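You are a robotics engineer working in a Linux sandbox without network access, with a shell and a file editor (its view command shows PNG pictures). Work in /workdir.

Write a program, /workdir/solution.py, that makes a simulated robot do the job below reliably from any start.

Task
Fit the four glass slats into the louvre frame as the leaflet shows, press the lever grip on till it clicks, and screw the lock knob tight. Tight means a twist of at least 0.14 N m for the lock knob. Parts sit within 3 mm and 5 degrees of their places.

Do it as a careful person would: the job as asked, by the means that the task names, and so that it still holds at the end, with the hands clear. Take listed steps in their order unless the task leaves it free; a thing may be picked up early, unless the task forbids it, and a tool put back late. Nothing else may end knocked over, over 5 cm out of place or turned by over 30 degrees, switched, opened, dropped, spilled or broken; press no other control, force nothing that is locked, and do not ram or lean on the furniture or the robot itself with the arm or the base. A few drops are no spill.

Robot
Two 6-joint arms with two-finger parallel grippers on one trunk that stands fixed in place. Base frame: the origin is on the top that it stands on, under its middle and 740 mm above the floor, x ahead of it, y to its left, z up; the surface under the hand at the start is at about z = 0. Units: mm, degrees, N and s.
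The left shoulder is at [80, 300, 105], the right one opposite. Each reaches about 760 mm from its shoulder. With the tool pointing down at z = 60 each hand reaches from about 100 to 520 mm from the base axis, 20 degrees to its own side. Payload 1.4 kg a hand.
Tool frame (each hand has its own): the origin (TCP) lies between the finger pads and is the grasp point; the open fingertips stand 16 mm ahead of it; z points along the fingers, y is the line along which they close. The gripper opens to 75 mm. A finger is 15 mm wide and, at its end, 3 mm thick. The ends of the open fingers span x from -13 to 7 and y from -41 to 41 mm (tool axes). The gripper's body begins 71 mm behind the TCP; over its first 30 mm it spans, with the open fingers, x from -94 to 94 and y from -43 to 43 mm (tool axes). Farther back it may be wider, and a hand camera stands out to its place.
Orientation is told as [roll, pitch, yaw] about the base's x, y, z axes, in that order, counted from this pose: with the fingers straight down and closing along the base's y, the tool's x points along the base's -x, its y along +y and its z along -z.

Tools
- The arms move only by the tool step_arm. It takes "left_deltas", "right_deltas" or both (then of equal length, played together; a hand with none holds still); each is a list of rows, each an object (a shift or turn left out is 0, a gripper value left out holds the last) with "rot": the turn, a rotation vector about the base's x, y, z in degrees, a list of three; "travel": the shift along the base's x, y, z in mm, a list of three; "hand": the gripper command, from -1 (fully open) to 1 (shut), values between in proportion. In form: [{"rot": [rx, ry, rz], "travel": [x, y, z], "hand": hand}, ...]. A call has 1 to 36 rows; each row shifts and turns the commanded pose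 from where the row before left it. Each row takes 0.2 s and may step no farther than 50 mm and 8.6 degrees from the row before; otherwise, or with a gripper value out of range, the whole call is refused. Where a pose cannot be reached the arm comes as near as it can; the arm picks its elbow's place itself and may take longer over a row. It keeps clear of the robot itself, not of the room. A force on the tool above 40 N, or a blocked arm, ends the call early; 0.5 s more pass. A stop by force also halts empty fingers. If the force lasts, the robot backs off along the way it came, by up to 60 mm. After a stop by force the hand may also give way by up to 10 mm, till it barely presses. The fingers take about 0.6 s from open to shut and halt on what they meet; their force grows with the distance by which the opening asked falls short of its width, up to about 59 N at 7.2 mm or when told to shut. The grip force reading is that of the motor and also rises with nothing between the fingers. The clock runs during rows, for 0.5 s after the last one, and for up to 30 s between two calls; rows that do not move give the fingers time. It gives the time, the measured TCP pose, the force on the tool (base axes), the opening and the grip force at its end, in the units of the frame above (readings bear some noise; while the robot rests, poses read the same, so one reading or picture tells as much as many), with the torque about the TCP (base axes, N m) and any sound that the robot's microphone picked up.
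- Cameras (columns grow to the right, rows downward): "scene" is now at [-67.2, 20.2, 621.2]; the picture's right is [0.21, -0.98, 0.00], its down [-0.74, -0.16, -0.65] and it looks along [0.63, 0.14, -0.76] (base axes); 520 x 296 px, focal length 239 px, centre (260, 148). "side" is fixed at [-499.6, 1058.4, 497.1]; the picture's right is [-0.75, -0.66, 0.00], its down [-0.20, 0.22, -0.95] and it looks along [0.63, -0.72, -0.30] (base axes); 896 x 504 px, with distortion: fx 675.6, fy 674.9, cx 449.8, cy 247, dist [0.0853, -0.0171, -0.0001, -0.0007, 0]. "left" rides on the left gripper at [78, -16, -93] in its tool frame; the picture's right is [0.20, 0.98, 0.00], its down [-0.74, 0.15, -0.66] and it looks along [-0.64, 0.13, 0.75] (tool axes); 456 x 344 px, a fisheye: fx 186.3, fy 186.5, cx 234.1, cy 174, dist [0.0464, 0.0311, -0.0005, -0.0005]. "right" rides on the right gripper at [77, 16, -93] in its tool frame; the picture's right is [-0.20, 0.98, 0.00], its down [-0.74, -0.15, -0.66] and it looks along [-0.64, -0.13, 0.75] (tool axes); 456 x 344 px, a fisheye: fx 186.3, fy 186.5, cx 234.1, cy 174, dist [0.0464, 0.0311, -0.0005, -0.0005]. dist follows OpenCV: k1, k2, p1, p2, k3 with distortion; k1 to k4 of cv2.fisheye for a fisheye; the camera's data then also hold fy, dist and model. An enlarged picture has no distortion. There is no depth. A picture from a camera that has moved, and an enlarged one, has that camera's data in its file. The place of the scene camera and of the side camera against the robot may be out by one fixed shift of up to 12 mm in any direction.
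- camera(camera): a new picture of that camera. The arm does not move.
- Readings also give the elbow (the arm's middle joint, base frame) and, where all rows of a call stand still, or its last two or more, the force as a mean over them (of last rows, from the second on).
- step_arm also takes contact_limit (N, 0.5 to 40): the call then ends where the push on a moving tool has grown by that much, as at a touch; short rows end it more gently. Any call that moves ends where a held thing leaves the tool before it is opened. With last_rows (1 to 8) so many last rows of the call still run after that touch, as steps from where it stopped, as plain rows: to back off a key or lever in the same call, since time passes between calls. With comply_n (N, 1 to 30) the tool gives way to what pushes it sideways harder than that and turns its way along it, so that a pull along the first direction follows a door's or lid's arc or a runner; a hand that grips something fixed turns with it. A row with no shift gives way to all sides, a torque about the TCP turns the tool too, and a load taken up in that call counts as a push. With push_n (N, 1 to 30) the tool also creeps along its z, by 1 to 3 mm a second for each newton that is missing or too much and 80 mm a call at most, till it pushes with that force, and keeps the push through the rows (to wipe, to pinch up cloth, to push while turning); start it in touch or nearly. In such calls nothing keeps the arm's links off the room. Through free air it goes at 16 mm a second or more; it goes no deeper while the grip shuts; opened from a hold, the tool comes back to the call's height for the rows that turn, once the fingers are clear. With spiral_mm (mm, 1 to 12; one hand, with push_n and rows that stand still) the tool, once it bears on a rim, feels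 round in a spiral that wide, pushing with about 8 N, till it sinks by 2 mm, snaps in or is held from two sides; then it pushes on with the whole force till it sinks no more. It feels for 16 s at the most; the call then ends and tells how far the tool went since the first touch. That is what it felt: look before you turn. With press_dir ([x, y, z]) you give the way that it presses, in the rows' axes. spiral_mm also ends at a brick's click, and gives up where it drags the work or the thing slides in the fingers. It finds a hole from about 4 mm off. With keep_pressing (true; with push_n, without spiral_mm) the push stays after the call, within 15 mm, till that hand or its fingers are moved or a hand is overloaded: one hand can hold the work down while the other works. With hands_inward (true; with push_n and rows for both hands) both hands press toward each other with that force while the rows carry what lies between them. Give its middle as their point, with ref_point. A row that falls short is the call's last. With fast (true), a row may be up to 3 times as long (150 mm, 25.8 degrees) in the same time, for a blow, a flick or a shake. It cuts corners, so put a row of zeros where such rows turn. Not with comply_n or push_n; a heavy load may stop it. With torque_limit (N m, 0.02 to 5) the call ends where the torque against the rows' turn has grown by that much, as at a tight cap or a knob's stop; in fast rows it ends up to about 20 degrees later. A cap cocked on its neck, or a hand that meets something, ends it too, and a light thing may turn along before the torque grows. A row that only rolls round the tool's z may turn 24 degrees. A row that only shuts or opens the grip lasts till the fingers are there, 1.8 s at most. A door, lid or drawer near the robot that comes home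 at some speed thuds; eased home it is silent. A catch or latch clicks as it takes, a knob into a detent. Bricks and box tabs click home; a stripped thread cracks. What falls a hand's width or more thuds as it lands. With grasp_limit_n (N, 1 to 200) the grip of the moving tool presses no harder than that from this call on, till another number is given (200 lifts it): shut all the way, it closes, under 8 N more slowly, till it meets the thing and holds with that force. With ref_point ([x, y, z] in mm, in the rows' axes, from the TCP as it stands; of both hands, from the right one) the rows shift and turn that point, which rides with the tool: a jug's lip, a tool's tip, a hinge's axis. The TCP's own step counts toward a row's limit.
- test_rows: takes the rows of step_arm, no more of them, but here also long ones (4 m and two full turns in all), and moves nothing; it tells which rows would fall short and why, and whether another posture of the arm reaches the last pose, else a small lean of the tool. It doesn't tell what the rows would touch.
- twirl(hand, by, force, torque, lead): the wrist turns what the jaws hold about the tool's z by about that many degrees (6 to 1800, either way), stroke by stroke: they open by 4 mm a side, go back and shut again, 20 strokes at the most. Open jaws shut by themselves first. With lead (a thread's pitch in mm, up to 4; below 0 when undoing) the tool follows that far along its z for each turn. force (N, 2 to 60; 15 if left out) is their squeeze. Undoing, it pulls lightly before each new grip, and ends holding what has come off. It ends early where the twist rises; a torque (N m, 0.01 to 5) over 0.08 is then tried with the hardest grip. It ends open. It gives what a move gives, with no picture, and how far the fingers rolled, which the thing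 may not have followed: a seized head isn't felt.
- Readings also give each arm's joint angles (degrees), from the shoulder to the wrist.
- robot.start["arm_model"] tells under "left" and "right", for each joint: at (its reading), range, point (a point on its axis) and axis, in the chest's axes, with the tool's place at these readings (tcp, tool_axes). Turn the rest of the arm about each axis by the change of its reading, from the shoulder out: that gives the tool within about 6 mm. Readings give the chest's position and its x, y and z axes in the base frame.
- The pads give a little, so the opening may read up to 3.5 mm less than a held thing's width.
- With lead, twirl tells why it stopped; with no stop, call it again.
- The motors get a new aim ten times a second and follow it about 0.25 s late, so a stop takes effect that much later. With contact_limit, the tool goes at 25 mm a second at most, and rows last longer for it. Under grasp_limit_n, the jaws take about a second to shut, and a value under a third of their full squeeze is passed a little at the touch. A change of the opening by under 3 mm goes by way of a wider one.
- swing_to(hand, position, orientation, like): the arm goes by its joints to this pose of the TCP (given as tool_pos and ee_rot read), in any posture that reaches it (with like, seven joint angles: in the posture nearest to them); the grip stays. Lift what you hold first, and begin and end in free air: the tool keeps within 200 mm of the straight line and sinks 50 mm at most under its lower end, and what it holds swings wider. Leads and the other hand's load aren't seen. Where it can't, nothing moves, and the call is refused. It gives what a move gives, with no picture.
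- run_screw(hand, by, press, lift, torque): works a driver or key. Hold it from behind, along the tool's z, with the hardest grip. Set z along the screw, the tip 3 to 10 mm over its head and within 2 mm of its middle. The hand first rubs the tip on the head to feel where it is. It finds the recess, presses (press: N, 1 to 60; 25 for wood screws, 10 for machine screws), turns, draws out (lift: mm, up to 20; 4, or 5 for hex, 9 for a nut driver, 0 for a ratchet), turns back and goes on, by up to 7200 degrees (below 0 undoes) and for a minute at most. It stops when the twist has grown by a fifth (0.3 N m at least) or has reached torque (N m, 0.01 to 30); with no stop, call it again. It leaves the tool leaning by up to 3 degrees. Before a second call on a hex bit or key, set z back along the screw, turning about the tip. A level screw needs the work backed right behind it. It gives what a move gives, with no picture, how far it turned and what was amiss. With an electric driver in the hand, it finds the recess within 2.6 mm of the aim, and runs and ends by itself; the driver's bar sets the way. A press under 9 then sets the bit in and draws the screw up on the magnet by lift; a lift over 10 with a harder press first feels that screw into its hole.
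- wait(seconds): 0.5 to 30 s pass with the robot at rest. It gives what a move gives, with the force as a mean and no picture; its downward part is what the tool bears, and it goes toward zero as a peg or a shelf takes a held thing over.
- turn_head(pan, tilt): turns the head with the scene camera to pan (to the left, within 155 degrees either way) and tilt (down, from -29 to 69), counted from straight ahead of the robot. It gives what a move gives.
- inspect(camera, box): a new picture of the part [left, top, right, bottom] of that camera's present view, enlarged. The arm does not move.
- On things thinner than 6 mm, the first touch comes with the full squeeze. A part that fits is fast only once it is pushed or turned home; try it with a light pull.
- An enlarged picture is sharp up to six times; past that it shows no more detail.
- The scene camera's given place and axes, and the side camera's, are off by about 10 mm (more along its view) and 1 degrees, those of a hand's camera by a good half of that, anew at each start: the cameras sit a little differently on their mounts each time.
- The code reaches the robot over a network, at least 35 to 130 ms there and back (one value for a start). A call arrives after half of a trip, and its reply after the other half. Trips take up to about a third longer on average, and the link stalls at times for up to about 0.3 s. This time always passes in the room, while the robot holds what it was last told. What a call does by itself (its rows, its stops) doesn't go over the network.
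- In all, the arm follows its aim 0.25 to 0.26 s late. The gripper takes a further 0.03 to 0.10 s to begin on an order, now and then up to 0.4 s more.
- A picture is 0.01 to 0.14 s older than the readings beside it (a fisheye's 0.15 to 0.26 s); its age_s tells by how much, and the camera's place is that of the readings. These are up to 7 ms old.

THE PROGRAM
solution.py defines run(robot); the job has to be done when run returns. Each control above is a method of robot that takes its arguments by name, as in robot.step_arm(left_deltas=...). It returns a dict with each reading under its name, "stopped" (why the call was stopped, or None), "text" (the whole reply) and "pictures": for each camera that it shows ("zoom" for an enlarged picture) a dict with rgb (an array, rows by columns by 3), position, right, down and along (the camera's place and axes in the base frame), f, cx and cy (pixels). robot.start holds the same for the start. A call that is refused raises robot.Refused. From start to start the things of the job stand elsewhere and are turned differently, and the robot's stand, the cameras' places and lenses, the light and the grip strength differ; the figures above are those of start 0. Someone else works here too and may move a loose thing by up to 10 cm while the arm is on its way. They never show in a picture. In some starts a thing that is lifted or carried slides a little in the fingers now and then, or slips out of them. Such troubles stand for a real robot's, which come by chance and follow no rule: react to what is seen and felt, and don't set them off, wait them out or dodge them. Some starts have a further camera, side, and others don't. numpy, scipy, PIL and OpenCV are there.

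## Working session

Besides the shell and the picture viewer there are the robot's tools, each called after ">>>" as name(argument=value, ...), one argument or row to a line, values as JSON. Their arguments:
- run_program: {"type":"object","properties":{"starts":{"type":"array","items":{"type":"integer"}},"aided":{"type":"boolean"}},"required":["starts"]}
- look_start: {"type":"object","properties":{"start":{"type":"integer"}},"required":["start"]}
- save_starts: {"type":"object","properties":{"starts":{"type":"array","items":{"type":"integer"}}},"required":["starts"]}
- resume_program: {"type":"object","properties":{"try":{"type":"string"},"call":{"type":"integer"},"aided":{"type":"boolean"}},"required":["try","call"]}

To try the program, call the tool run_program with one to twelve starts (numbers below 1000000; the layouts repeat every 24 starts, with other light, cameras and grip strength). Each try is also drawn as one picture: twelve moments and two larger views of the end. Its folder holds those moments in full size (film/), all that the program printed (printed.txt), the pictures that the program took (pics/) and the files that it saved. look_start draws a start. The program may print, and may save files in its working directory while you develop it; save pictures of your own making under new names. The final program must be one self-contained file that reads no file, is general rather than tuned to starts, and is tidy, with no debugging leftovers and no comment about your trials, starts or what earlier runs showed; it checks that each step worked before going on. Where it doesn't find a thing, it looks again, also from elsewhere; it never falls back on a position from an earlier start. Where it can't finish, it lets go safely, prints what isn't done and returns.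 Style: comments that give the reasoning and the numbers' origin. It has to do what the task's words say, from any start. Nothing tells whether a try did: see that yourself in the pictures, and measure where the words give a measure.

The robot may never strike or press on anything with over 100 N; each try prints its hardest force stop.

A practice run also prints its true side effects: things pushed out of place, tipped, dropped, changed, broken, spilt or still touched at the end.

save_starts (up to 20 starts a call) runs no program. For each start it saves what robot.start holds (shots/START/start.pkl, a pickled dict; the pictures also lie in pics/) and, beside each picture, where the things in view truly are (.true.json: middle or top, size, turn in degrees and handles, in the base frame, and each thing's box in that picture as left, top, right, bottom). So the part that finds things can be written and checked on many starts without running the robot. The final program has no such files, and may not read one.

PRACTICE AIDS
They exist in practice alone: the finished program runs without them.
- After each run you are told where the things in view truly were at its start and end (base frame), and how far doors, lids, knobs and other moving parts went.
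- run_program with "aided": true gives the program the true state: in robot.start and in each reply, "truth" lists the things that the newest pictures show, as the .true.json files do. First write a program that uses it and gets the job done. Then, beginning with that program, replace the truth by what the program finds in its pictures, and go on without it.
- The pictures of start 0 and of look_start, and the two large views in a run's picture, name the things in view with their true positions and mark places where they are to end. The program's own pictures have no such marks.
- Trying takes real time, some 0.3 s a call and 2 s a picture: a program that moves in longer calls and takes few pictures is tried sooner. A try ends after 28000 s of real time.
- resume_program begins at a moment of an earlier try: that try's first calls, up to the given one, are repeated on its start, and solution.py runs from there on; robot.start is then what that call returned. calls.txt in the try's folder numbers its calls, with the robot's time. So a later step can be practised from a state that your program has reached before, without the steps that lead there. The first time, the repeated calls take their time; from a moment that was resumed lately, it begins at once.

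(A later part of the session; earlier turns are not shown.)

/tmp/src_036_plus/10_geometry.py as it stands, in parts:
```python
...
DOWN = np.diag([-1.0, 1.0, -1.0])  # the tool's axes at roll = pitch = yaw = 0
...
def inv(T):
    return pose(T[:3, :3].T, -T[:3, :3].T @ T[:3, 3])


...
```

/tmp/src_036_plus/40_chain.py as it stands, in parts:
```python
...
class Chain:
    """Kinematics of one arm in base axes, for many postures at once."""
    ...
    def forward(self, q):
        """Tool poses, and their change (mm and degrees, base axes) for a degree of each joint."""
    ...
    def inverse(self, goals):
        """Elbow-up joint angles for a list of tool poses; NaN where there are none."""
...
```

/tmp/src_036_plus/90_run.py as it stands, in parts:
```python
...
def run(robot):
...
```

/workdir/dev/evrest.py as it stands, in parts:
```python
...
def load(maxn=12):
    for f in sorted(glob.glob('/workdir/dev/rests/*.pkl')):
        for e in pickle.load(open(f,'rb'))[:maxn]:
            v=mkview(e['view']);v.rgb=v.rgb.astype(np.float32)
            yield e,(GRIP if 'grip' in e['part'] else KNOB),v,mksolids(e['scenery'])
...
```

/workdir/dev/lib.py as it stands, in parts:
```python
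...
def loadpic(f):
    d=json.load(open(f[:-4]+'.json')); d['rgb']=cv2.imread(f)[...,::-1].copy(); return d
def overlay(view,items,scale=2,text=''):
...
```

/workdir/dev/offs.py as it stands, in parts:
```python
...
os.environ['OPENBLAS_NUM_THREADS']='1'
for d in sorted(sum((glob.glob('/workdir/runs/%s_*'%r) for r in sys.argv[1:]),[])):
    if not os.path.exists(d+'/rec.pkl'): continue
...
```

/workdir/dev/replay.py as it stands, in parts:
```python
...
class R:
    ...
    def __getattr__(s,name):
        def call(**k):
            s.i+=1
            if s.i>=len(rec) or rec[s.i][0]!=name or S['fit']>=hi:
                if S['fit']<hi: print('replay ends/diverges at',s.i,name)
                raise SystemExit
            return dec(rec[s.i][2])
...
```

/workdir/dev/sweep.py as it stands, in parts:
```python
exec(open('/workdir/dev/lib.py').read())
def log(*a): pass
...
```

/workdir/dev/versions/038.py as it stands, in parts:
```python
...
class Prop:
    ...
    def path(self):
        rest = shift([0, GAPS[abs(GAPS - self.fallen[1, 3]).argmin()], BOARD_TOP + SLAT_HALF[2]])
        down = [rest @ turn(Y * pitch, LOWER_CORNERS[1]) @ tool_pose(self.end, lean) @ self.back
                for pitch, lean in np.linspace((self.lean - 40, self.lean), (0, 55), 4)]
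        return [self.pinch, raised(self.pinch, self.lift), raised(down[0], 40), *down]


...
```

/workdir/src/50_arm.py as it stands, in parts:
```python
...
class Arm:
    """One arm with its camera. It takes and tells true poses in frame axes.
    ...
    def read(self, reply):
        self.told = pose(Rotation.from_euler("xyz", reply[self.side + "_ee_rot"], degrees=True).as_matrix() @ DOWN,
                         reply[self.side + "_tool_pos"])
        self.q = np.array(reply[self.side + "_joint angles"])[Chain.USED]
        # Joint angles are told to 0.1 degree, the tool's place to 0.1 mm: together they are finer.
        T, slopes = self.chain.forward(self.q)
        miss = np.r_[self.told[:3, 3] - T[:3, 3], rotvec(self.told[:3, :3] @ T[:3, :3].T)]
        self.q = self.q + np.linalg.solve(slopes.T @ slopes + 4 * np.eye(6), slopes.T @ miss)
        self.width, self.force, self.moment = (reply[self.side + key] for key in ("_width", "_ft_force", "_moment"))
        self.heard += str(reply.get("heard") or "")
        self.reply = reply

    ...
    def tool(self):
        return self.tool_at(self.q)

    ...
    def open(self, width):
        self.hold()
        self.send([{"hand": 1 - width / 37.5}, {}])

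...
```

View /tmp/a.png

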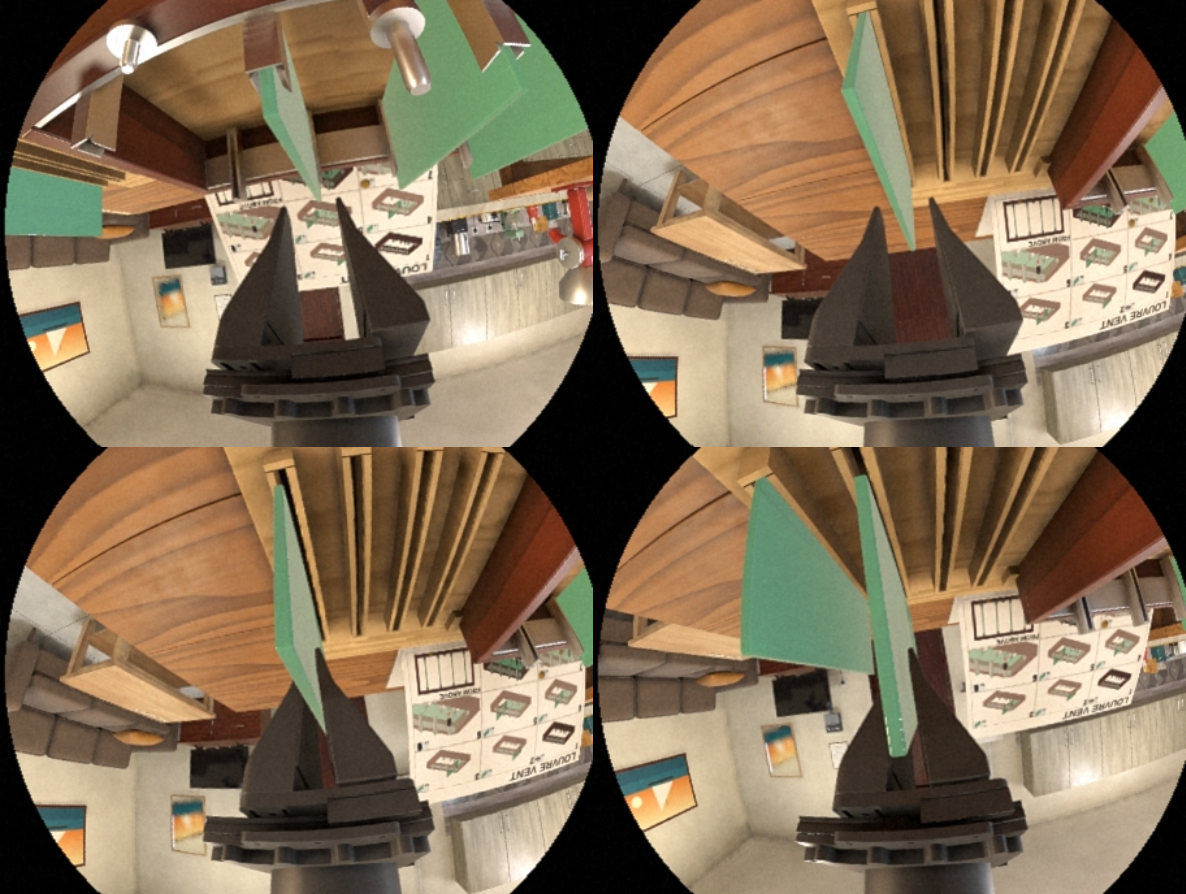

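```bash
cd /workdir && cat src/30_vision.py | sed -n 1,400p | grep -n "" | sed -n 1,330p | cut -d: -f2- ; cat runs/062_start275/pics/162_right.json; cat dev/lib.py
```

```text
# ---------------------------------------------------------------- fitting outlines to pictures

def tint(rgb):
    """Red against green, green against purple, and (at a low weight) brightness.

    They are logarithms, so that their step across an edge is the same in any light.
    """
    r, g, b = np.moveaxis(np.log(np.asarray(rgb, np.float32) + 10), -1, 0)
    return np.stack([r - g, r + b - 2 * g, 0.4 * g], -1)


# Typical colours in the pictures. What isn't listed mirrors its surroundings or is unknown.
TINTS = {name: tint(rgb) for name, rgb in {
    "red": (110, 48, 32), "board": (195, 155, 92), "table": (165, 110, 66),
    "glass": (100, 160, 115), "black": (52, 51, 50), "finger": (62, 55, 48)}.items()}
NEUTRAL = tint((170, 145, 110))


class View:
    """One picture with its lens. `at` is the camera's pose in the axes that a fit works in."""

    def __init__(self, picture):
        self.rgb = np.asarray(picture["rgb"], np.float32)
        self.size = np.array(self.rgb.shape[1::-1])
        self.f = np.array([picture["f"], picture.get("fy", picture["f"])])
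        self.centre = np.array([picture["cx"], picture["cy"]]) - 0.5  # as an array index
        self.fisheye = np.r_[1, picture["dist"]] if picture.get("model") == "fisheye" else None
        axes = np.c_[picture["right"], picture["down"], picture["along"]]
        self.told = pose(Rotation.from_matrix(axes).as_matrix(), picture["position"])
        self.at = np.eye(4)

    def shrink(self, width):
        """Make a square picture coarser, which also takes out its grain."""
        scale = width / self.size[0]
        self.rgb = cv2.resize(self.rgb, (width, width), interpolation=cv2.INTER_AREA)
        self.size, self.f, self.centre = np.array([width, width]), self.f * scale, (self.centre + 0.5) * scale - 0.5
        return self

    def bend(self, theta):
        return theta * np.polyval(self.fisheye[::-1], theta * theta)

    def project(self, points):
        """Pixels of points that are given in the camera's axes."""
        if self.fisheye is None:
            return points[..., :2] / np.maximum(points[..., 2:], 1e-3) * self.f + self.centre
        theta = np.arctan2(norm(points[..., :2], axis=-1), points[..., 2])
        return unit(points[..., :2]) * self.bend(theta)[..., None] * self.f + self.centre

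    def rays(self, pixels):
        flat = (pixels - self.centre) / self.f
        radius = norm(flat, axis=-1, keepdims=True)
        if self.fisheye is None:
            theta = np.arctan(radius)
        else:
            table = np.linspace(0, 1.6, 400)
            theta = np.interp(radius, self.bend(table), table)
        return np.concatenate([unit(flat) * np.sin(theta), np.cos(theta)], -1)

    def shows(self, pixels, border=2):
        inside = ((pixels >= border) & (pixels <= self.size - 1 - border)).all(-1)
        if self.fisheye is not None:  # its round picture ends 65 degrees off the axis
            rim = self.bend(np.radians(64.5)) * self.f[0]
            inside &= norm(pixels - self.centre, axis=-1) < rim - border
        return inside

    def pixels(self, points):
        return self.project(apply(inv(self.at), points))

    def profiles(self, pixels, normals, offsets):
        """Colours along each normal, as a mean of three neighbouring lines."""
        grid = pixels[:, None] + offsets[:, None] * normals[:, None]
        beside = (normals[:, ::-1] * [1, -1])[:, None]
        lines = [cv2.remap(self.rgb, (grid + k * beside).astype(np.float32), None, cv2.INTER_CUBIC,
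                           borderMode=cv2.BORDER_REPLICATE) for k in (-1, 0, 1)]
        return np.clip(np.mean(lines, 0), 0, 255), self.shows(grid)


class Outline:
    """Points on the visible outline of a body at pose T, with the colour step to expect at each."""

    def __init__(self, view, body, T, others, spacing):
        self.view = view
        to_camera = inv(view.at) @ T
        eye = inv(to_camera)[:3, 3]
        points, along, owner = [], [], []
        for index, solid in enumerate(body):
            for a, b in solid.silhouette(eye):
                sweep = np.radians(angle(a - eye, b - eye))
                count = int(sweep * view.f[0] / spacing + 0.7)
                part = (np.arange(count) + 0.5) / max(count, 1)  # even steps in the picture
                near, far = np.sin(part * sweep) * norm(a - eye), np.sin((1 - part) * sweep) * norm(b - eye)
                points += list(a + (near / (near + far))[:, None] * (b - a))
                along += [unit(b - a)] * count
                owner += [index] * count
        points, along = np.reshape(points, (-1, 3)), np.reshape(along, (-1, 3))
        pixels = view.project(apply(to_camera, points))
        keep = view.shows(pixels, 3)
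        points, along, pixels, owner = points[keep], along[keep], pixels[keep], np.array(owner, int)[keep]
        normals = unit(view.project(apply(to_camera, points + 0.1 * along)) - pixels)[:, ::-1] * [1, -1]

        # What lies just to either side tells whether a point is hidden, and what it stands against.
        solids = body + moved(others, inv(T))
        names = np.array([solid.material for solid in solids] + ["room"])
        ahead, behind = (first_hit(solids, eye, view.rays(pixels + k * normals) @ to_camera[:3, :3])[0]
                         for k in (0.7, -0.7))
        normals[ahead == owner] *= -1
        inner, outer = names[owner], names[np.where(ahead == owner, behind, ahead)]
        keep = ((ahead == owner) != (behind == owner)) & (inner != outer)
        keep &= (outer != "vague") | ((inner != "board") & (inner != "metal"))
        keep &= first_hit(solids, eye, unit(points - eye))[1] > norm(points - eye, axis=1) - 1
        keep &= ~((inner == "black") & (outer == "finger"))
        self.points, self.pixels, self.normals = points[keep], pixels[keep], normals[keep]
        self.steps = np.reshape([self.colour_step(a, b) for a, b in zip(inner[keep], outer[keep])], (-1, 3))

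        # How many pixels each point goes along its normal for each step of nudge().
        self.slopes = np.stack([((view.project(apply(nudge(to_camera, step), self.points)) - self.pixels)
                                 * self.normals).sum(1) / 0.01 for step in 0.01 * np.eye(6)], 1)

    @staticmethod
    def colour_step(inner, outer):
        """The direction of the step in tint from outer to inner; zero where any step will do."""
        if inner in ("brass", "brass face", "hole"):
            return np.zeros(3)
        if inner in ("metal", "finger") and outer in ("board", "table", "room"):
            return np.zeros(3)
        return unit(TINTS.get(inner, NEUTRAL) - TINTS.get(outer, NEUTRAL))

    def likeness(self, inner, outer):
        """0 to 1: how much a pair of colours looks like the edge that is expected."""
        step = tint(inner) - tint(outer)
        size = np.where(self.steps.any(1)[:, None], (step * self.steps[:, None]).sum(-1), 0.6 * norm(step, axis=-1))
        return np.tanh(np.maximum(size - 0.03, 0) / 0.25)  # 0.03 is the pictures' grain

    def likeness_along(self, reach):
        colours, shown = self.view.profiles(self.pixels, self.normals, np.arange(-reach - 1.0, reach + 2))
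        return np.where(shown[:, 1:-1], self.likeness(colours[:, :-2], colours[:, 2:]), 0.1)

    def nearest_edges(self, reach):
        """Each point's offset to the sharpest fitting edge close by, and its likeness."""
        offsets = np.arange(-reach - 2, reach + 2.1, 0.5)
        colours, _ = self.view.profiles(self.pixels, self.normals, offsets)
        slope = norm(colours[:, 4:-2] - colours[:, 2:-4], axis=-1)
        before, here, after = slope[:, :-2], slope[:, 1:-1], slope[:, 2:]
        likeness = self.likeness(colours[:, 1:-7], colours[:, 7:-1]) * ((here >= before) & (here > after))
        places = offsets[4:-4] + 0.25 * (before - after) / np.minimum(before - 2 * here + after, -1e-3)
        best = (likeness * np.sqrt(here) * np.exp(-0.5 * (offsets[4:-4] / reach) ** 2)).argmax(1)
        rows = np.arange(len(best))
        return np.clip(places[rows, best], -reach - 1, reach + 1), likeness[rows, best]


class Fit:
    """The pose T of a body at which its outline lies on the edges in the views.

    guess and its covariance prior (see spread) are what is known beforehand; others are solids that may
    hide it or lie behind it. support is the share of the outline that found its edge,
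    and doubt the covariance that remains.
    """

    def __init__(self, views, body, guess, prior, others=(), spacing=4, start=None):
        self.views, self.body, self.guess, self.known = views, body, guess, np.linalg.inv(prior)
        self.others, self.spacing = list(others), spacing
        self.T = guess if start is None else start
        self.support, self.count, self.doubt = 0.0, 0, prior
        for scale in (1.0, 0.3):
            self.search(prior * scale ** 2)
        for reach in (3, 2, 2):
            self.polish(reach)

    def outlines(self, spacing):
        found = [Outline(view, self.body, self.T, self.others, spacing) for view in self.views]
        return [outline for outline in found if len(outline.points) > 3]

    def search(self, cover):
        """Try many poses at once, in ever narrower clouds round the best ones."""
        outlines = self.outlines(1.5 * self.spacing)
        if not outlines:
            return
        slopes = np.vstack([o.slopes for o in outlines]).astype(np.float32)
        reach = int(np.clip(3.5 * np.percentile(((slopes @ cover) * slopes).sum(1), 80) ** 0.5, 4, 90))
        likeness = np.vstack([o.likeness_along(reach) for o in outlines])
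        starts = np.arange(len(slopes)) * likeness.shape[1]
        so_far = step_between(self.guess, self.T)
        random = np.random.default_rng(0)
        middle = np.zeros(6)
        for _ in range(12):
            blur = 0.3 * np.sqrt(np.median(((slopes @ cover) * slopes).sum(1))) + 0.5
            soft = gaussian_filter1d(likeness, blur, axis=1, mode="nearest") * max(blur, 1.0)
            steps = random.multivariate_normal(middle, cover, 700, check_valid="ignore")
            places = np.clip(steps.astype(np.float32) @ slopes.T + (reach + 0.5), 0, 2 * reach).astype(int)
            surprise = (((steps + so_far) @ self.known) * (steps + so_far)).sum(1)
            score = soft.ravel()[places + starts].mean(1) - 0.002 * surprise
            best = steps[score.argsort()[-40:]]
            cover = 0.25 * cover + 0.75 * (best - middle).T @ (best - middle) / len(best)
            middle = best.mean(0)
        self.T = nudge(self.T, middle)

    def polish(self, reach):
        """Least squares on the nearest edges, with little weight on those that disagree."""
        outlines = self.outlines(self.spacing)
        if not outlines:
            return
        slopes = np.vstack([o.slopes for o in outlines])
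        offsets, likeness = np.hstack([o.nearest_edges(reach) for o in outlines])
        so_far, step = step_between(self.guess, self.T), np.zeros(6)
        for _ in range(8):
            # Neighbouring points err alike, so each counts as if it were a whole pixel out.
            weight = likeness / (1 + ((offsets - slopes @ step) / (0.3 * reach)) ** 2)
            knowledge = (slopes.T * weight) @ slopes + self.known
            step = np.linalg.solve(knowledge, (slopes.T * weight) @ offsets - self.known @ so_far)
        self.T = nudge(self.T, step)
        agree = (abs(offsets - slopes @ step) < 1.2) & (likeness > 0.15)
        self.support, self.count = agree.mean(), agree.sum()
        self.doubt = np.linalg.inv(knowledge)


def locate(view, body, prior, others, carried=()):
    """The camera's pose against a body that stands still, and the fit that gave it.

    view.at is the guess. carried are solids that move with the camera.
    """
    guess = camera = view.at
    carried, view.at = moved(carried, inv(guess)), np.eye(4)
    for _ in range(3):  # a long step changes what hides what, so the fit is then repeated
        fit = Fit([view], moved(body, inv(camera)), inv(guess) @ camera, prior,
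                  moved(others, inv(camera)) + carried, start=np.eye(4))
        camera = camera @ inv(fit.T)
        if norm(fit.T[:3, 3]) < 2.5 and norm(rotvec(fit.T[:3, :3])) < 0.7:
            break
    view.at = camera
    return camera, fit


def frame_guesses(view):
    """Likely poses of the frame in base axes, from the pattern of colours of frame, board and slats."""
    samples = [((x, y, 65), "red") for x in (-113, 113) for y in range(-180, 181, 45)]
    samples += [((x, y, 65), "red") for x in (-60, 0, 60) for y in (-188, 188)]
    samples += [((x, y, 85), "glass") for x in range(-75, 76, 25) for y in RACK]
    samples += [((x, 265, 12), "board") for x in range(-120, 161, 40)]
    samples += [((0, y, 12), "board") for y in (-90, -30, 30, 90)]
    samples += [((x, y, 0), "table") for x in (-120, 0, 120) for y in (350, -490)]
    samples += [((x, y, 0), "table") for x in (-200, 220) for y in (-360, -270, -90, 90, 270)]
    points, expected = np.array([p for p, _ in samples], float), np.array([TINTS[name] for _, name in samples])
    seen = cv2.GaussianBlur(tint(view.rgb), (0, 0), view.f[0] / 150)
    places = np.mgrid[120:700:15, -500:501:15, 0:1].reshape(3, -1).T
    found = []
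    for yaw in range(0, 360, 10):
        pixels = view.pixels(places[:, None] + points @ rot(Z * yaw).T)
        columns, rows = np.clip(pixels.round().astype(int), 0, view.size - 1).T
        off = seen[rows.T, columns.T] - expected
        off -= np.clip(off.mean(1, keepdims=True), -0.15, 0.15)  # the camera's colour cast
        misfit = np.where(view.shows(pixels), np.minimum(norm(off, axis=-1), 0.6), 0.5).mean(1)
        found.append((misfit.min(), pose(rot(Z * yaw), places[misfit.argmin()])))
    return [T for _, T in sorted(found, key=lambda entry: entry[0])[:4]]


{"position": [172.1, -271.8, 187.8], "right": [0.2049, 0.9702, 0.1295], "down": [0.3091, -0.1896, 0.9319], "along": [0.9287, -0.1509, -0.3387], "f": 186.3, "cx": 234.1, "cy": 174.0, "fy": 186.5, "dist": [0.0464, 0.0311, -0.0005, -0.0005], "model": "fisheye", "age_s": 0.212}import glob,json,pickle,sys,time,os
os.environ.setdefault('OMP_NUM_THREADS','1');os.environ.setdefault('OPENBLAS_NUM_THREADS','1')
for _f in sorted(glob.glob('/workdir/src/[1-8]*.py')): exec(compile(open(_f).read(),_f,'exec'))
def log(*a): print(*a)
sys.path.insert(0,'/workdir/dev')
from mont import montage
np.set_printoptions(precision=2,suppress=True,linewidth=220)
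def loadpic(f):
    d=json.load(open(f[:-4]+'.json')); d['rgb']=cv2.imread(f)[...,::-1].copy(); return d
def overlay(view,items,scale=2,text=''):
    im=cv2.resize(np.ascontiguousarray(view.rgb[...,::-1]).astype(np.uint8),None,fx=scale,fy=scale,interpolation=cv2.INTER_CUBIC)
    for body,T,others in items:
        o=Outline(view,body,T,list(others),4)
        if len(o.points)<1: continue
        off,lk=o.nearest_edges(2)
        for p,ok in zip(o.pixels,(abs(off)<1.2)&(lk>.15)):
            cv2.circle(im,tuple(np.round(((p+.5)*scale-.5)*16).astype(int)),14,(255,255,0) if ok else (255,0,255),-1,cv2.LINE_AA,4)
    cv2.putText(im,text,(3,14),0,0.5,(0,255,255),1)
    return im
def rpy(a): return Rotation.from_euler('xyz',a,degrees=True).as_matrix()@DOWN
def mkview(d):
    v=View.__new__(View);v.__dict__.update(d);return v
def bgr(v): return np.ascontiguousarray(v.rgb[...,::-1]).astype(np.uint8)
def mksolids(L): return [Solid(**d) for d in L]
class FakeRobot:
    def __init__(s,n): s.start=pickle.load(open(f'/workdir/shots/{n}/start.pkl','rb'))
def truth_of(n):
    out={}
    for f in glob.glob(f'/workdir/shots/{n}/pics/*.true.json'):
        d=json.load(open(f))
        for t in (d if isinstance(d,list) else d.get('things',[])): out[t['name']]=t
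    return out
def fake_bench(n,done=True):
    b=Bench(FakeRobot(n));tr=truth_of(n);F=np.array(tr['louvre frame']['centre'])*[1,1,0];P={}
    for a in b.arms: a.base=shift(-F)
    if done: b.racked={};b.fitted={s:moved(SLAT,SEATS[s]) for s in SLOTS}
    for p in (GRIP,KNOB):
        if p.name in tr:
            t=tr[p.name];P[p]=pose(rot(Z*90)@rot(Y*t['tilt']),np.array(t['centre'])-F);b.loose[p]=P[p]
    return b,P,F
def true_of(*n): return ''
```

```bash
cd /workdir && cat > dev/ureplay.py <<'E'
"""ureplay.py RUNDIR: replays an unaided try from its saved pictures with an ideal arm (current src)"""
import sys; sys.path.insert(0,'/workdir/dev')
exec(open('/workdir/dev/lib.py').read()); exec(open('/workdir/src/90_run.py').read())
d='/workdir/runs/'+sys.argv[1]; n=int(d.split('start')[1])
pics=[f for f in sorted(glob.glob(d+'/pics/*.png')) if '/000_' not in f]
class Fake:
    class Refused(Exception): pass
    def __init__(s):
        s.start=pickle.load(open(f'/workdir/shots/{n}/start.pkl','rb')); s.r=dict(s.start); s.r['text']=''; s.r['stopped']=None
    def put(s,arm,T):
        s.r[arm.side+'_tool_pos']=T[:3,3]; s.r[arm.side+'_ee_rot']=Rotation.from_matrix(T[:3,:3]@DOWN).as_euler('xyz',degrees=True)
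        j=np.zeros(7); j[Chain.USED]=arm.chain.inverse(T)[0]; s.r[arm.side+'_joint angles']=j
    def step_arm(s,**k):
        for arm in s.arms:
            rows=k.get(arm.side+'_deltas')
            if rows:
                if 'hand' in rows[0]: s.r[arm.side+'_width']=max((1-rows[0]['hand'])*37.5,3.5)
                elif not s.bearing: s.put(arm,arm.chain.forward(arm.wanted)[0])
        return dict(s.r)
    def turn_head(s,**k): return dict(s.r)
    swing_to=turn_head
    def nxt(s,kind):
        if not pics or kind not in pics[0]: print('replay ends',kind,pics[:1]); raise SystemExit
        f=pics.pop(0); print('PIC',f[-14:]); return {'pictures':{kind:loadpic(f)}}
    def camera(s,camera): return s.nxt(camera)
    def inspect(s,camera,box): return s.nxt('zoom')
R=Fake(); R.arms=[]; R.bearing=False
_i=Arm.__init__
def init(self,*a): _i(self,*a); R.arms.append(self); self.mount0=self.mount
Arm.__init__=init
_p=Arm.picture
def pic(self,box=None):
    v=_p(self,box); R.put(self,v.told@inv(self.mount0)); self.read(dict(R.r)); v.at=self.tool@self.mount; return v
Arm.picture=pic
_b=Arm.bear
def bear(self,*a,**k):
    R.bearing=True; _b(self,*a,**k); R.bearing=False
Arm.bear=bear
_l=Arm.look
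def look(self,*a):
    v=_l(self,*a); D=self.doubt; print('   asym %.1e'%abs(D-D.T).max(),'eig %.2e %.1f'%tuple(np.linalg.eigvalsh((D+D.T)/2)[[0,-1]]),self.errors); return v
Arm.look=look
def log(*a):
    if a[0] not in ('creep','bear'): print(*a)
run(R)
E
ls shots | tr '\n' ' '
```

```text
0 1 10 11 12 13 14 15 16 17 18 19 2 20 21 22 23 24 25 3 4 5 6 7 8 9 
```

>>> save_starts(
  starts=[275,287,268,273],
)

```text
shots/275: start.pkl, pics/000_scene.true.json, pics/000_right.true.json, pics/000_left.true.json, pics/000_side.true.json
shots/287: start.pkl, pics/000_scene.true.json, pics/000_right.true.json, pics/000_left.true.json, pics/000_side.true.json
shots/268: start.pkl, pics/000_scene.true.json, pics/000_right.true.json, pics/000_left.true.json, pics/000_side.true.json
shots/273: start.pkl, pics/000_scene.true.json, pics/000_right.true.json, pics/000_left.true.json, pics/000_side.true.json
```

```bash
cd /workdir && python3 dev/ureplay.py 062_start275 2>&1 | cut -c1-220 | tail -120
```

```text
PIC /008_scene.png
frame [313.18 105.8    7.57] 0.8992094861660079
plan left -40.0 45.00000000011462 [ 63.38  50.39 120.9  146.45] [21.96 10.43 23.8   5.93] 26.0
PIC s/010_zoom.png
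PIC s/012_zoom.png
mount left [ 0.37 -1.45 -0.26  0.28 -0.08  0.51] [np.float64(0.9942857142857143), np.float64(0.8808290155440415)]
PIC s/017_left.png
look left [ 23.16  -3.17 -13.36   3.99  -0.25   0.87] 0.9133574007220217 506 [0.48 0.56 0.26 0.1  0.07 0.06]
   asym 8.2e-15 eig 9.61e-05 31.7 [ 4.25 15.42  0.77 -0.    0.01 -1.09 -0.77  0.27  0.74  2.8  -0.22 -0.51 -0.    0.14 -0.21  0.08  0.17  0.02]
PIC s/020_left.png
look left [-1.83  0.96 -1.55  0.25 -0.33  0.24] 0.8587896253602305 298 [0.66 0.58 0.56 0.15 0.12 0.07]
   asym 1.2e-14 eig 1.38e-04 29.5 [10.04 11.07  0.55 -0.01  0.01 -1.27 -0.51 -0.94  1.62  3.32 -0.5  -0.47  0.19  0.06 -0.25 -0.17  0.14  0.02]
PIC s/022_left.png
look left [ 0.12  0.3  -0.   -0.02  0.55 -0.05] 0.8705636743215032 417 [0.38 0.57 0.37 0.09 0.07 0.08]
   asym 1.1e-14 eig 1.09e-04 28.0 [10.42 10.53  0.45 -0.01 -0.   -1.31 -0.66 -1.    1.62  3.28 -0.29 -0.18  0.4   0.29 -0.37 -0.27  0.23 -0.02]
plan left -40.0 55.00000000008025 [ 60.96  48.42 124.7  150.21] [21.95 14.99 26.02  8.79] 18.0
PIC s/028_left.png
look left [-0.4   2.07  0.45  0.26  0.01 -0.33] 0.44214876033057854 107 [0.73 0.58 0.56 0.16 0.11 0.18]
look left [ 2.03 -9.33 -0.26 -0.05 -0.39  1.23] 0.7574468085106383 178 [0.59 0.36 0.39 0.11 0.11 0.14]
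   asym 9.3e-14 eig 2.04e-04 250.3 [ 9.31 12.56 -0.26  0.08 -0.13 -1.02 -0.86  0.35  0.64  3.66 -0.44 -0.86  2.13 -0.54 -0.51  0.06  0.13  0.11]
slat [ 0.5  -0.73 -0.6   0.22 -0.08  0.09] 0.9166666666666666 66 1.0 [   0.5  -250.73   61.4 ] 
width 3.5 0.1
PIC s/037_left.png
look left [ 0.19 -0.24  1.21  0.05  0.03 -0.01] 0.788135593220339 186 [0.48 0.37 0.38 0.09 0.09 0.12]
   asym 9.9e-14 eig 2.30e-04 245.2 [10.94 14.8  -0.17  0.1  -0.15 -0.58 -0.55  0.38  0.62  3.58 -0.48 -0.94  2.12 -0.58 -0.34  0.11  0.17  0.11]
slat [ 0.47  0.36 -2.9   0.07 -0.12  0.24] 0.8671328671328671 124 0.9797979797979798 [   1.71 -250.78  106.14] 
PIC s/043_left.png
look left [-0.74  2.22 -3.45  0.   -0.2  -0.69] 0.9133574007220217 253 [0.62 0.67 0.95 0.18 0.12 0.08]
   asym 1.5e-13 eig 1.09e-04 240.3 [11.04 11.8  -2.42  0.01 -0.46 -0.59 -0.84  0.62 -0.79  4.97 -1.04 -0.72  2.37  0.15 -1.16  0.46 -0.04  0.05]
slat [-0.31 -0.15 -0.71 -0.23  0.45 -0.11] 0.971830985915493 138 0.9900990099009901 [ -2.74 133.16 170.52] 
off [-2.58 -0.93  2.73] [-2.58 -1.38  3.33]
PIC s/050_left.png
look left [-0.11  0.01 -0.33  0.01 -0.01 -0.01] 0.900709219858156 254 [0.55 0.55 0.72 0.14 0.11 0.07]
   asym 1.5e-13 eig 1.08e-04 238.9 [10.95 11.88 -2.33  0.02 -0.46 -0.54 -0.81  0.6  -0.73  4.91 -1.05 -0.73  2.4   0.13 -1.29  0.49 -0.03  0.06]
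slat [ 0.18 -0.01 -0.21 -0.08  0.23 -0.05] 0.9647887323943662 137 0.9900990099009901 [  0.56 134.4  160.6 ] 
off [ 0.45  0.94 -1.68] [ 0.45  0.97 -2.12]
PIC s/065_left.png
look left [ 1.8   0.55  2.   -0.31  0.08  0.1 ] 0.8221153846153846 342 [0.18 0.27 0.18 0.07 0.07 0.05]
   asym 1.4e-13 eig 6.42e-05 237.7 [10.85 11.4  -2.19  0.01 -0.58 -1.05 -1.41  0.51 -0.73  4.89 -0.92 -0.89  1.91 -0.03 -1.54  0.43 -0.05  0.04]
slat [-0.4  -0.06 -0.69  0.12 -0.03 -0.02] 0.9827586206896551 57 1.0 [ -0.4  133.44  71.31] 
plan right -60.0 65.00000000005345 [157.77 147.35  41.94  72.35] [ 1.23 11.65  3.21 12.16] 18.0
PIC s/070_zoom.png
PIC s/072_zoom.png
mount right [-5.14 -2.5  -2.42  0.16  0.38 -0.07] [np.float64(0.9337016574585635), np.float64(0.7989690721649485)]
PIC /076_right.png
look right [-6.55  3.55  9.15  5.25 -0.52 -3.66] 0.9333333333333333 336 [0.78 1.   0.47 0.17 0.13 0.1 ]
   asym 6.2e-15 eig 1.81e-04 46.4 [ 6.73  8.43  1.09 -0.03  0.01  0.63  0.41  2.12  0.56  2.69  1.93 -1.29 -0.2  -0.   -0.21  0.14  0.3  -0.09]
PIC /078_right.png
look right [ 3.19  1.3  -2.34 -0.03  0.4  -0.36] 0.8790322580645161 218 [0.7  1.09 0.91 0.2  0.15 0.11]
   asym 7.4e-15 eig 1.70e-04 46.4 [11.98 16.61  0.98 -0.03  0.01  1.12  1.07  0.67  1.55  3.68  2.19 -0.73  0.17 -0.3  -0.47  0.17 -0.01 -0.01]
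PIC /081_right.png
look right [-1.23 -0.09  0.14 -0.02 -0.42  0.26] 0.939873417721519 297 [0.63 0.8  0.64 0.14 0.12 0.1 ]
   asym 2.3e-14 eig 2.04e-04 45.5 [14.45 20.82  0.72 -0.03  0.01  1.11  0.79 -0.02  2.07  4.    2.23 -0.6   0.64 -0.63 -0.7   0.24 -0.14  0.03]
plan right -60.0 65.00000000005345 [155.86 145.15  47.77  75.19] [ 3.14 13.85  5.81 13.98] 18.0
PIC /086_right.png
look right [-0.3   3.01 -0.82  0.33  0.17 -0.47] 0.549618320610687 72 [0.91 0.73 1.17 0.18 0.17 0.19]
look right [-0.67  4.63 -0.84  0.05  0.54 -1.16] 0.6716417910447762 90 [1.39 0.81 2.18 0.24 0.3  0.2 ]
   asym 1.4e-13 eig 2.64e-04 408.8 [12.87 18.14 -0.   -0.03 -0.06  0.98  0.65  1.85  0.05  4.95  2.13 -1.18  1.97 -0.08 -0.97  0.1  -0.36 -0.06]
slat [-0.36 -0.27  3.11 -0.38  0.28 -0.18] 1.0 69 1.0 [  -0.36 -293.27   65.11] 
width 3.5 0.1
PIC /093_right.png
look right [-0.93 -2.29 -1.55  0.01  0.26 -0.51] 0.7364341085271318 95 [1.   0.53 1.04 0.15 0.2  0.16]
   asym 1.4e-13 eig 1.95e-04 408.2 [13.86 18.99  0.05 -0.02 -0.05  0.81  0.9   1.89  0.43  5.12  2.28 -1.25  2.2  -0.05 -1.03 -0.03 -0.48 -0.04]
slat [-0.79 -0.08  0.99 -0.1   0.12  0.09] 0.967741935483871 120 1.0 [  -1.59 -291.8   102.15] 
PIC /098_right.png
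look right [-0.46 -0.25  7.19  0.81 -0.73 -0.07] 0.8480243161094225 279 [0.27 0.19 0.27 0.06 0.08 0.06]
   asym 3.1e-13 eig 8.65e-05 405.6 [16.16 16.59 -3.3  -0.3  -0.31  0.52 -0.27  1.29 -0.09  4.95  1.06 -2.21  3.64  1.28 -1.17 -0.15 -0.32 -0.2 ]
slat [-0.05  0.02 -0.53  0.01  0.6   0.08] 0.9354838709677419 116 1.0 [  4.82  42.54 162.21] 
off [ 2.97 -1.47 -1.61] [ 2.83 -1.81 -8.9 ]
PIC /103_right.png
look right [-0.13 -0.12 -0.37  0.08  0.03  0.06] 0.8859649122807017 303 [0.21 0.19 0.19 0.05 0.06 0.05]
   asym 4.0e-13 eig 8.13e-05 382.5 [16.35 16.34 -3.5  -0.3  -0.31  0.51 -0.22  1.31 -0.11  4.96  1.01 -2.21  3.64  1.3  -1.16 -0.18 -0.3  -0.16]
slat [ 0.1   0.02 -0.01  0.03 -0.    0.03] 0.9354838709677419 116 1.0 [ -0.52  44.54 161.53] 
off [-0.86  0.09 -0.31] [-0.87  0.56 -1.63]
PIC /116_right.png
look right [-0.36  0.2   1.43 -0.22 -0.25 -0.12] 0.7770961145194274 380 [0.15 0.13 0.09 0.05 0.05 0.05]
   asym 4.3e-13 eig 2.09e-05 381.7 [15.04 16.48 -2.34 -0.3  -0.26  0.58 -0.5   1.22  0.24  4.74  1.17 -2.18  3.49  1.38 -1.33 -0.13 -0.37 -0.16]
slat [ 0.03 -0.41 -0.41  0.2   0.05 -0.03] 0.9411764705882353 32 1.0 [ 0.03 44.09 71.59] 
plan right -40.0 45.00000000011462 [148.81 137.92  71.49  96.74] [ 5.68 10.37 13.75 35.65] 26.0
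PIC /122_right.png
look right [ 1.26 -0.31 -0.2   0.04  0.24  0.4 ] 0.66875 107 [0.57 0.66 1.33 0.16 0.16 0.1 ]
   asym 4.0e-13 eig 2.41e-04 380.7 [16.86 16.91 -1.27 -0.24 -0.38  0.47 -0.27  1.2   0.22  4.97  0.73 -1.97  3.25  0.99 -0.89 -0.1  -0.61 -0.13]
slat [-1.14 -1.67  1.01  0.37  0.05  0.05] 0.9545454545454546 63 1.0 [  -1.14 -337.67   63.01] 
width 3.5 0.1
PIC /128_right.png
look right [-0.09 -0.84  0.03  0.04  0.16 -0.02] 0.6753246753246753 104 [0.54 0.65 1.31 0.15 0.16 0.11]
   asym 4.0e-13 eig 2.47e-04 379.5 [17.73 16.33 -1.15 -0.21 -0.39  0.33 -0.06  1.19  0.36  4.88  0.64 -2.05  3.07  1.   -0.62 -0.05 -0.65 -0.13]
slat [-1.81 -0.06 -0.19 -0.03  0.7   0.27] 0.9912280701754386 113 1.0 [   1.14 -336.59  103.03] 
PIC /132_right.png
look right [-0.15  0.07 -0.17 -0.07 -0.05 -0.  ] 0.8583815028901735 297 [0.28 0.26 0.2  0.07 0.07 0.06]
   asym 4.0e-13 eig 8.35e-05 377.2 [17.6  16.55 -1.15 -0.25 -0.4   0.32 -0.05  1.13  0.33  4.99  0.7  -2.01  3.37  0.82 -0.33 -0.06 -0.66 -0.11]
slat [ 0.13  0.   -0.25  0.15  0.22 -0.04] 0.9699248120300752 129 1.0 [  0.26 -43.53 165.86] 
off [ 0.    1.51 -1.14] [-0.    1.23 -2.13]
PIC /137_right.png
look right [-0.16 -0.05 -0.4   0.01  0.07 -0.02] 0.8375350140056023 299 [0.24 0.23 0.18 0.06 0.06 0.05]
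   asym 4.0e-13 eig 8.10e-05 377.1 [17.41 16.58 -1.15 -0.24 -0.4   0.34 -0.01  1.12  0.35  4.99  0.7  -2.03  3.36  0.81 -0.3  -0.06 -0.66 -0.1 ]
slat [ 0.04 -0.05 -0.2   0.02  0.18 -0.  ] 0.9699248120300752 129 1.0 [  0.23 -44.99 161.51] 
off [ 0.13 -0.36 -0.8 ] [ 0.13 -0.64 -1.18]
PIC /150_right.png
look right [ 0.42  0.44  1.96 -0.16 -0.21  0.07] 0.9221789883268483 474 [0.13 0.14 0.1  0.05 0.05 0.04]
   asym 4.0e-13 eig 4.52e-05 377.1 [17.85 16.8  -2.03 -0.24 -0.46  0.34 -0.23  1.12  0.06  5.17  0.8  -2.06  3.25  0.79 -0.35 -0.05 -0.6  -0.1 ]
slat [-0.41 -0.34 -0.53  0.09 -0.02 -0.05] 0.967741935483871 60 1.0 [ -0.41 -44.84  71.47] 
plan right -30.0 25.000000000245752 [134.17 123.47  78.69 105.04] [ 8.2  17.54  8.84 32.85] 26.0
PIC /156_right.png
look right [ 1.19 -0.17  0.7  -0.25  0.09  0.04] 0.5773809523809523 97 [0.68 0.71 1.05 0.15 0.15 0.12]
look right [ 5.32 -5.14  9.87 -0.76  0.66  0.38] 0.7041420118343196 119 [0.93 1.3  1.33 0.23 0.19 0.17]
   asym 3.6e-12 eig 3.77e-04 3364.9 [31.06  9.54 -8.52  0.12 -0.61 -1.09  2.16  0.59  0.61  4.98 -0.07 -1.13 -5.28  1.69 -0.32  0.96 -1.22 -0.47]
slat [2.98 0.3  0.61 0.15 0.15 0.09] 0.7530864197530864 61 1.0 [   2.98 -378.7    62.61] 
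slat [3.26 0.44 0.31 0.45 0.14 0.08] 0.7530864197530864 61 1.0 [   3.26 -378.56   62.31] 
slat [ 2.64  0.17  0.99 -0.15  0.15  0.11] 0.7439024390243902 61 1.0 [   2.64 -378.83   62.99] 
slat [ 1.42  0.89  4.66 -0.5   0.57 -0.02] 0.7261904761904762 61 1.0 [   1.42 -378.11   66.66] 
slat [ 1.24  0.62  3.08 -0.32  0.77 -0.05] 0.7439024390243902 61 1.0 [   1.24 -378.38   65.08] 
width 3.5 0.1
PIC /162_right.png
look right [-1.33  0.05 -0.28  0.02 -0.   -0.02] 0.6575342465753424 96 [0.95 1.24 1.4  0.21 0.2  0.14]
   asym 5.4e-12 eig 3.46e-04 1756.3 [-164.94  127.32  -10.98    0.12   -0.49   26.25  -25.5     0.61    0.61    4.82    0.02    3.19   -5.86    0.91   -1.57    0.84   -1.24   -5.15]
slat [ 2.19  0.53 -3.9  -0.08 -1.27  0.27] 0.9035087719298246 103 1.0 [  25.85 -334.49   97.47] 
replay ends right []
```

```bash
cd /workdir && python3 - <<'E'
import glob,re,collections
n=0;runs=0;out=[]
for f in sorted(glob.glob('runs/0[3-6]*/log.txt')):
    L=[l for l in open(f) if re.match(r'\d+ \d+s f\d+ look ',l)]
    P=[]
    for l in L:
        m=re.match(r'(\d+) \d+s f\d+ look (\w+) \[(.*?)\] (\S+) (\d+)',l); P.append((int(m[1]),m[2],m[3],float(m[4]),int(m[5])))
    n+=len(P);runs+=1
    for a,b in zip(P,P[1:]):
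        if a[0]==b[0]: out.append((f.split('/')[1],a[0],a[1],a[3],a[4],b[3],b[4],' '.join(b[2].split())))
print(runs,n,len(out))
for o in out[-70:]: print(*o)
E
sed -n 1,200p src/20_shapes.py | grep -n "FRAME\|FITTINGS\|RACK\|BOARD" 
```

```text
79 3249 405
057_start216 228 right 0.57 152 0.58 154 0.53 2.49 -3.29 -0.15 0.17 -0.04
057_start216 246 left 0.56 75 0.63 85 1.47 -6.71 1.6 0.64 -0.12 1.24
057_start216 247 left 0.53 67 0.62 79 2.14 -3.86 -0.02 0.84 -0.29 0.59
057_start216 253 left 0.56 77 0.69 94 2.4 -5.24 -2.31 1.13 -0.7 1.28
057_start216 382 right 0.63 146 0.71 169 0.4 -0.1 3.44 -0.15 -0.95 0.12
057_start218 84 left 0.62 97 0.66 103 1.21 -2.75 1.92 -0.18 0.01 0.27
057_start219 34 left 0.62 105 0.63 112 -0.82 1.19 0.77 -0.04 0.15 0.06
057_start219 35 left 0.63 108 0.65 115 -0.71 1.23 0.87 -0.01 0.17 0.05
057_start219 38 left 0.62 111 0.64 115 -2.2 0.23 -0.6 0.16 -0.37 0.14
057_start220 62 left 0.54 48 0.58 42 1.04 0.62 -2.12 -0.25 0.31 0.09
057_start220 63 left 0.56 50 0.63 59 -0.61 0.49 -4.73 -0.27 0.2 0.19
057_start220 67 left 0.56 59 0.67 70 -2.51 -2.12 -2.65 -0.02 -0.54 0.98
057_start220 83 left 0.97 36 0.95 35 1.01 -0.53 -0.32 0.19 0.13 0.09
057_start220 84 left 0.95 35 0.95 35 0.95 -0.47 -0.29 0.2 0.15 0.09
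057_start220 88 left 0.92 34 0.92 35 -0.59 -0.61 -0.93 0.18 -0.02 0.22
057_start220 89 left 0.92 34 0.95 36 -0.6 -0.62 -0.95 0.2 -0.05 0.25
057_start220 93 left 0.51 54 0.54 58 0.31 -1.32 1.44 -0.01 -0.31 0.38
057_start220 94 left 0.5 53 0.54 57 0.55 -1.3 1.48 -0.02 -0.37 0.37
057_start220 129 left 0.49 51 0.68 73 -2.26 -1.74 2.64 0.21 -0.64 1.01
057_start220 145 left 0.95 36 0.97 38 1.4 -0.25 -0.64 0.13 0.17 0.15
057_start220 146 left 0.84 32 0.89 34 0.63 -0.28 -0.74 0.14 0.09 0.21
057_start220 150 left 0.89 34 0.89 34 0.01 -0.31 -0.93 0.14 0.07 0.21
057_start220 151 left 0.92 35 0.92 35 0.04 -0.34 -0.91 0.16 0.03 0.25
057_start220 155 left 0.5 56 0.49 52 0.67 -1.76 1.88 -0.02 -0.35 0.48
057_start220 156 left 0.5 56 0.51 55 0.86 -1.75 1.84 -0.03 -0.37 0.46
057_start220 179 left 0.61 52 0.56 37 0.05 0.33 -2. 0.05 0.19 0.
057_start220 180 left 0.59 50 0.51 35 -0.24 0.5 -2.16 0.06 0.27 -0.04
057_start220 184 left 0.55 57 0.63 65 -2.65 -2.14 -0.31 0.09 -0.38 0.84
057_start220 185 left 0.51 53 0.64 66 -2.18 -2.33 -1.15 0.05 -0.5 0.84
057_start220 201 left 0.89 34 0.89 34 1.26 0.08 -0.14 0.04 0.11 0.07
057_start220 202 left 0.82 31 0.84 32 1.22 0.07 -0.09 0.05 0.12 0.09
057_start220 206 left 0.89 34 0.87 34 -0.44 0.04 -0.73 0.01 -0.02 0.21
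057_start220 207 left 0.84 32 0.85 33 -0.45 0.08 -0.69 -0.01 0. 0.18
057_start220 211 left 0.5 56 0.5 54 -0.16 -1.4 1.46 -0.15 -0.37 0.39
057_start220 212 left 0.5 57 0.47 51 0.12 -1.33 1.39 -0.15 -0.39 0.35
057_start220 244 left 0.58 56 0.6 56 -2.9 -2.81 -1.64 0.3 0.07 0.43
057_start220 245 left 0.63 59 0.62 58 -3.18 -2.92 -1.43 0.28 0.07 0.46
057_start220 249 left 0.46 48 0.64 68 -4.16 -4.21 2.56 0.59 -0.37 1.2
057_start220 265 left 0.89 34 0.92 35 0.76 -0.69 -0.91 0.21 0.13 0.18
057_start220 266 left 0.92 35 0.92 35 0.66 -0.63 -0.82 0.25 0.12 0.2
057_start220 270 left 0.92 35 0.92 35 0.04 -0.45 -1.15 0.2 0.17 0.18
057_start220 271 left 0.89 34 0.89 34 0.04 -0.43 -1.13 0.2 0.17 0.18
057_start220 275 left 0.51 54 0.5 53 0.41 -1.55 1.28 -0. -0.35 0.38
057_start220 276 left 0.53 57 0.49 52 0.07 -1.7 1.29 -0.03 -0.32 0.42
057_start221 21 left 0.45 113 0.75 182 2.88 -11.39 2.38 -0.02 -0.29 1.4
057_start221 71 right 0.44 62 0.5 71 -0.43 4. 1.47 0.18 0.21 -0.68
057_start221 72 right 0.47 66 0.49 73 -0.73 4.37 0.85 0.22 0.17 -0.7
057_start223 72 left 0.62 92 0.62 93 -0.16 -1.79 -0.23 -0.29 -0.04 -0.04
057_start223 73 left 0.59 77 0.64 84 0.02 -1.95 -0.32 -0.23 -0.07 0.03
057_start223 79 left 0.62 85 0.6 85 -0.28 -2.14 -1.56 -0.24 -0.16 0.06
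057_start223 80 left 0.63 80 0.55 71 -5.1 11.15 -5.29 0.22 0.06 -2.27
057_start226 86 left 0.59 64 0.56 56 0.61 0.53 -1.32 -0.27 0.2 0.02
057_start226 87 left 0.55 56 0.57 57 0.77 0.61 -1.78 -0.28 0.16 0.
057_start227 21 left 0.51 119 0.48 112 -2.12 3.44 1.02 0.4 0.08 -0.8
057_start227 22 left 0.5 116 0.47 110 -1.96 3.37 1.21 0.36 0.1 -0.82
057_start227 29 left 0.5 109 0.74 163 2.07 -8.98 1.84 0.17 -0.46 1.36
057_start227 70 right 0.58 80 0.46 69 1. 5.01 0.31 0.23 0.32 -0.56
057_start227 71 right 0.58 81 0.49 76 1.01 5.16 -0.22 0.16 0.3 -0.62
057_start227 135 right 0.58 94 0.52 90 5.91 -1.1 -2.68 0.24 0.43 0.32
057_start227 136 right 0.58 94 0.55 95 6.29 -1.08 -2.58 0.23 0.36 0.28
057_start227 174 right 0.36 32 0.6 53 -1.9 -0.27 -1.47 -0.37 -0.06 -0.55
057_start227 175 right 0.6 55 0.58 56 -2.58 0.49 -1.2 -0.28 0.06 -0.59
057_start227 181 right 0.41 37 0.47 46 -5.04 4.77 -3.19 0.49 0.24 -0.29
057_start227 182 right 0.42 38 0.49 47 -6.29 6.12 -3.75 0.42 0.43 -0.56
057_start228 78 left 0.54 76 0.57 80 0.54 -1.92 0.25 -0.11 -0.12 0.24
057_start228 79 left 0.52 66 0.53 68 0.54 -2.26 -0.64 -0.22 -0.2 0.29
057_start228 85 left 0.57 79 0.57 79 0.16 -1.47 -0.36 -0.01 -0.11 0.07
057_start228 86 left 0.52 66 0.5 66 0.07 -1.24 -0.46 -0.06 -0.05 -0.04
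057_start228 132 right 0.61 78 0.62 79 -0.6 0.62 0.4 0.22 0.09 -0.23
057_start228 133 right 0.6 73 0.6 73 -0.83 0.53 0.07 0.19 0.1 -0.18
4:BOARD_TOP = 12.0
5:BOARD_X, BOARD_Y = (-150, 190), (-410, 310)
7:RACK = (-250.0, -293.0, -336.0, -379.0)  # y of the grooves in which the slats wait
8:CHANNEL_TOP, CHANNEL_FLOOR, RACK_TOP = 105.5, 22.0, 34.0
10:GROOVES = {y: shift([0, y, BOARD_TOP + SLAT_HALF[2]]) for y in RACK}  # the poses of slats in the rack
22:    solids = [block("board", BOARD_X, BOARD_Y, (0, BOARD_TOP))]
37:    solids = [block("vague", (-103, 103), (y - 9, y + 9), (12, RACK_TOP)) for y in RACK]
44:FRAME, FITTINGS = frame_solids(), board_fittings()
```

```bash
cd /workdir && sed -e 's/^run(R)$//' dev/ureplay.py > /tmp/ur.py && cat >> /tmp/ur.py <<'E'
ims=[];_loc=locate;cases=[]
def locate(view,body,prior,others,carried=()):
    at=view.at.copy()
    cam,fit=_loc(view,body,prior,others,carried)
    if view.fisheye is not None and fit.count<200:
        ims.append(overlay(view,[(body,np.eye(4),list(others)+list(carried))],1.5,'%.2f %d'%(fit.support,fit.count)))
    return cam,fit
try: run(R)
except SystemExit: pass
print(len(ims))
sel=[ims[i] for i in (1,4,6,8)]
cv2.imwrite('/tmp/a.png',np.vstack([np.hstack(sel[:2]),np.hstack(sel[2:])]))
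E
python3 /tmp/ur.py 062_start275 | tail -1
```

```text
11
```

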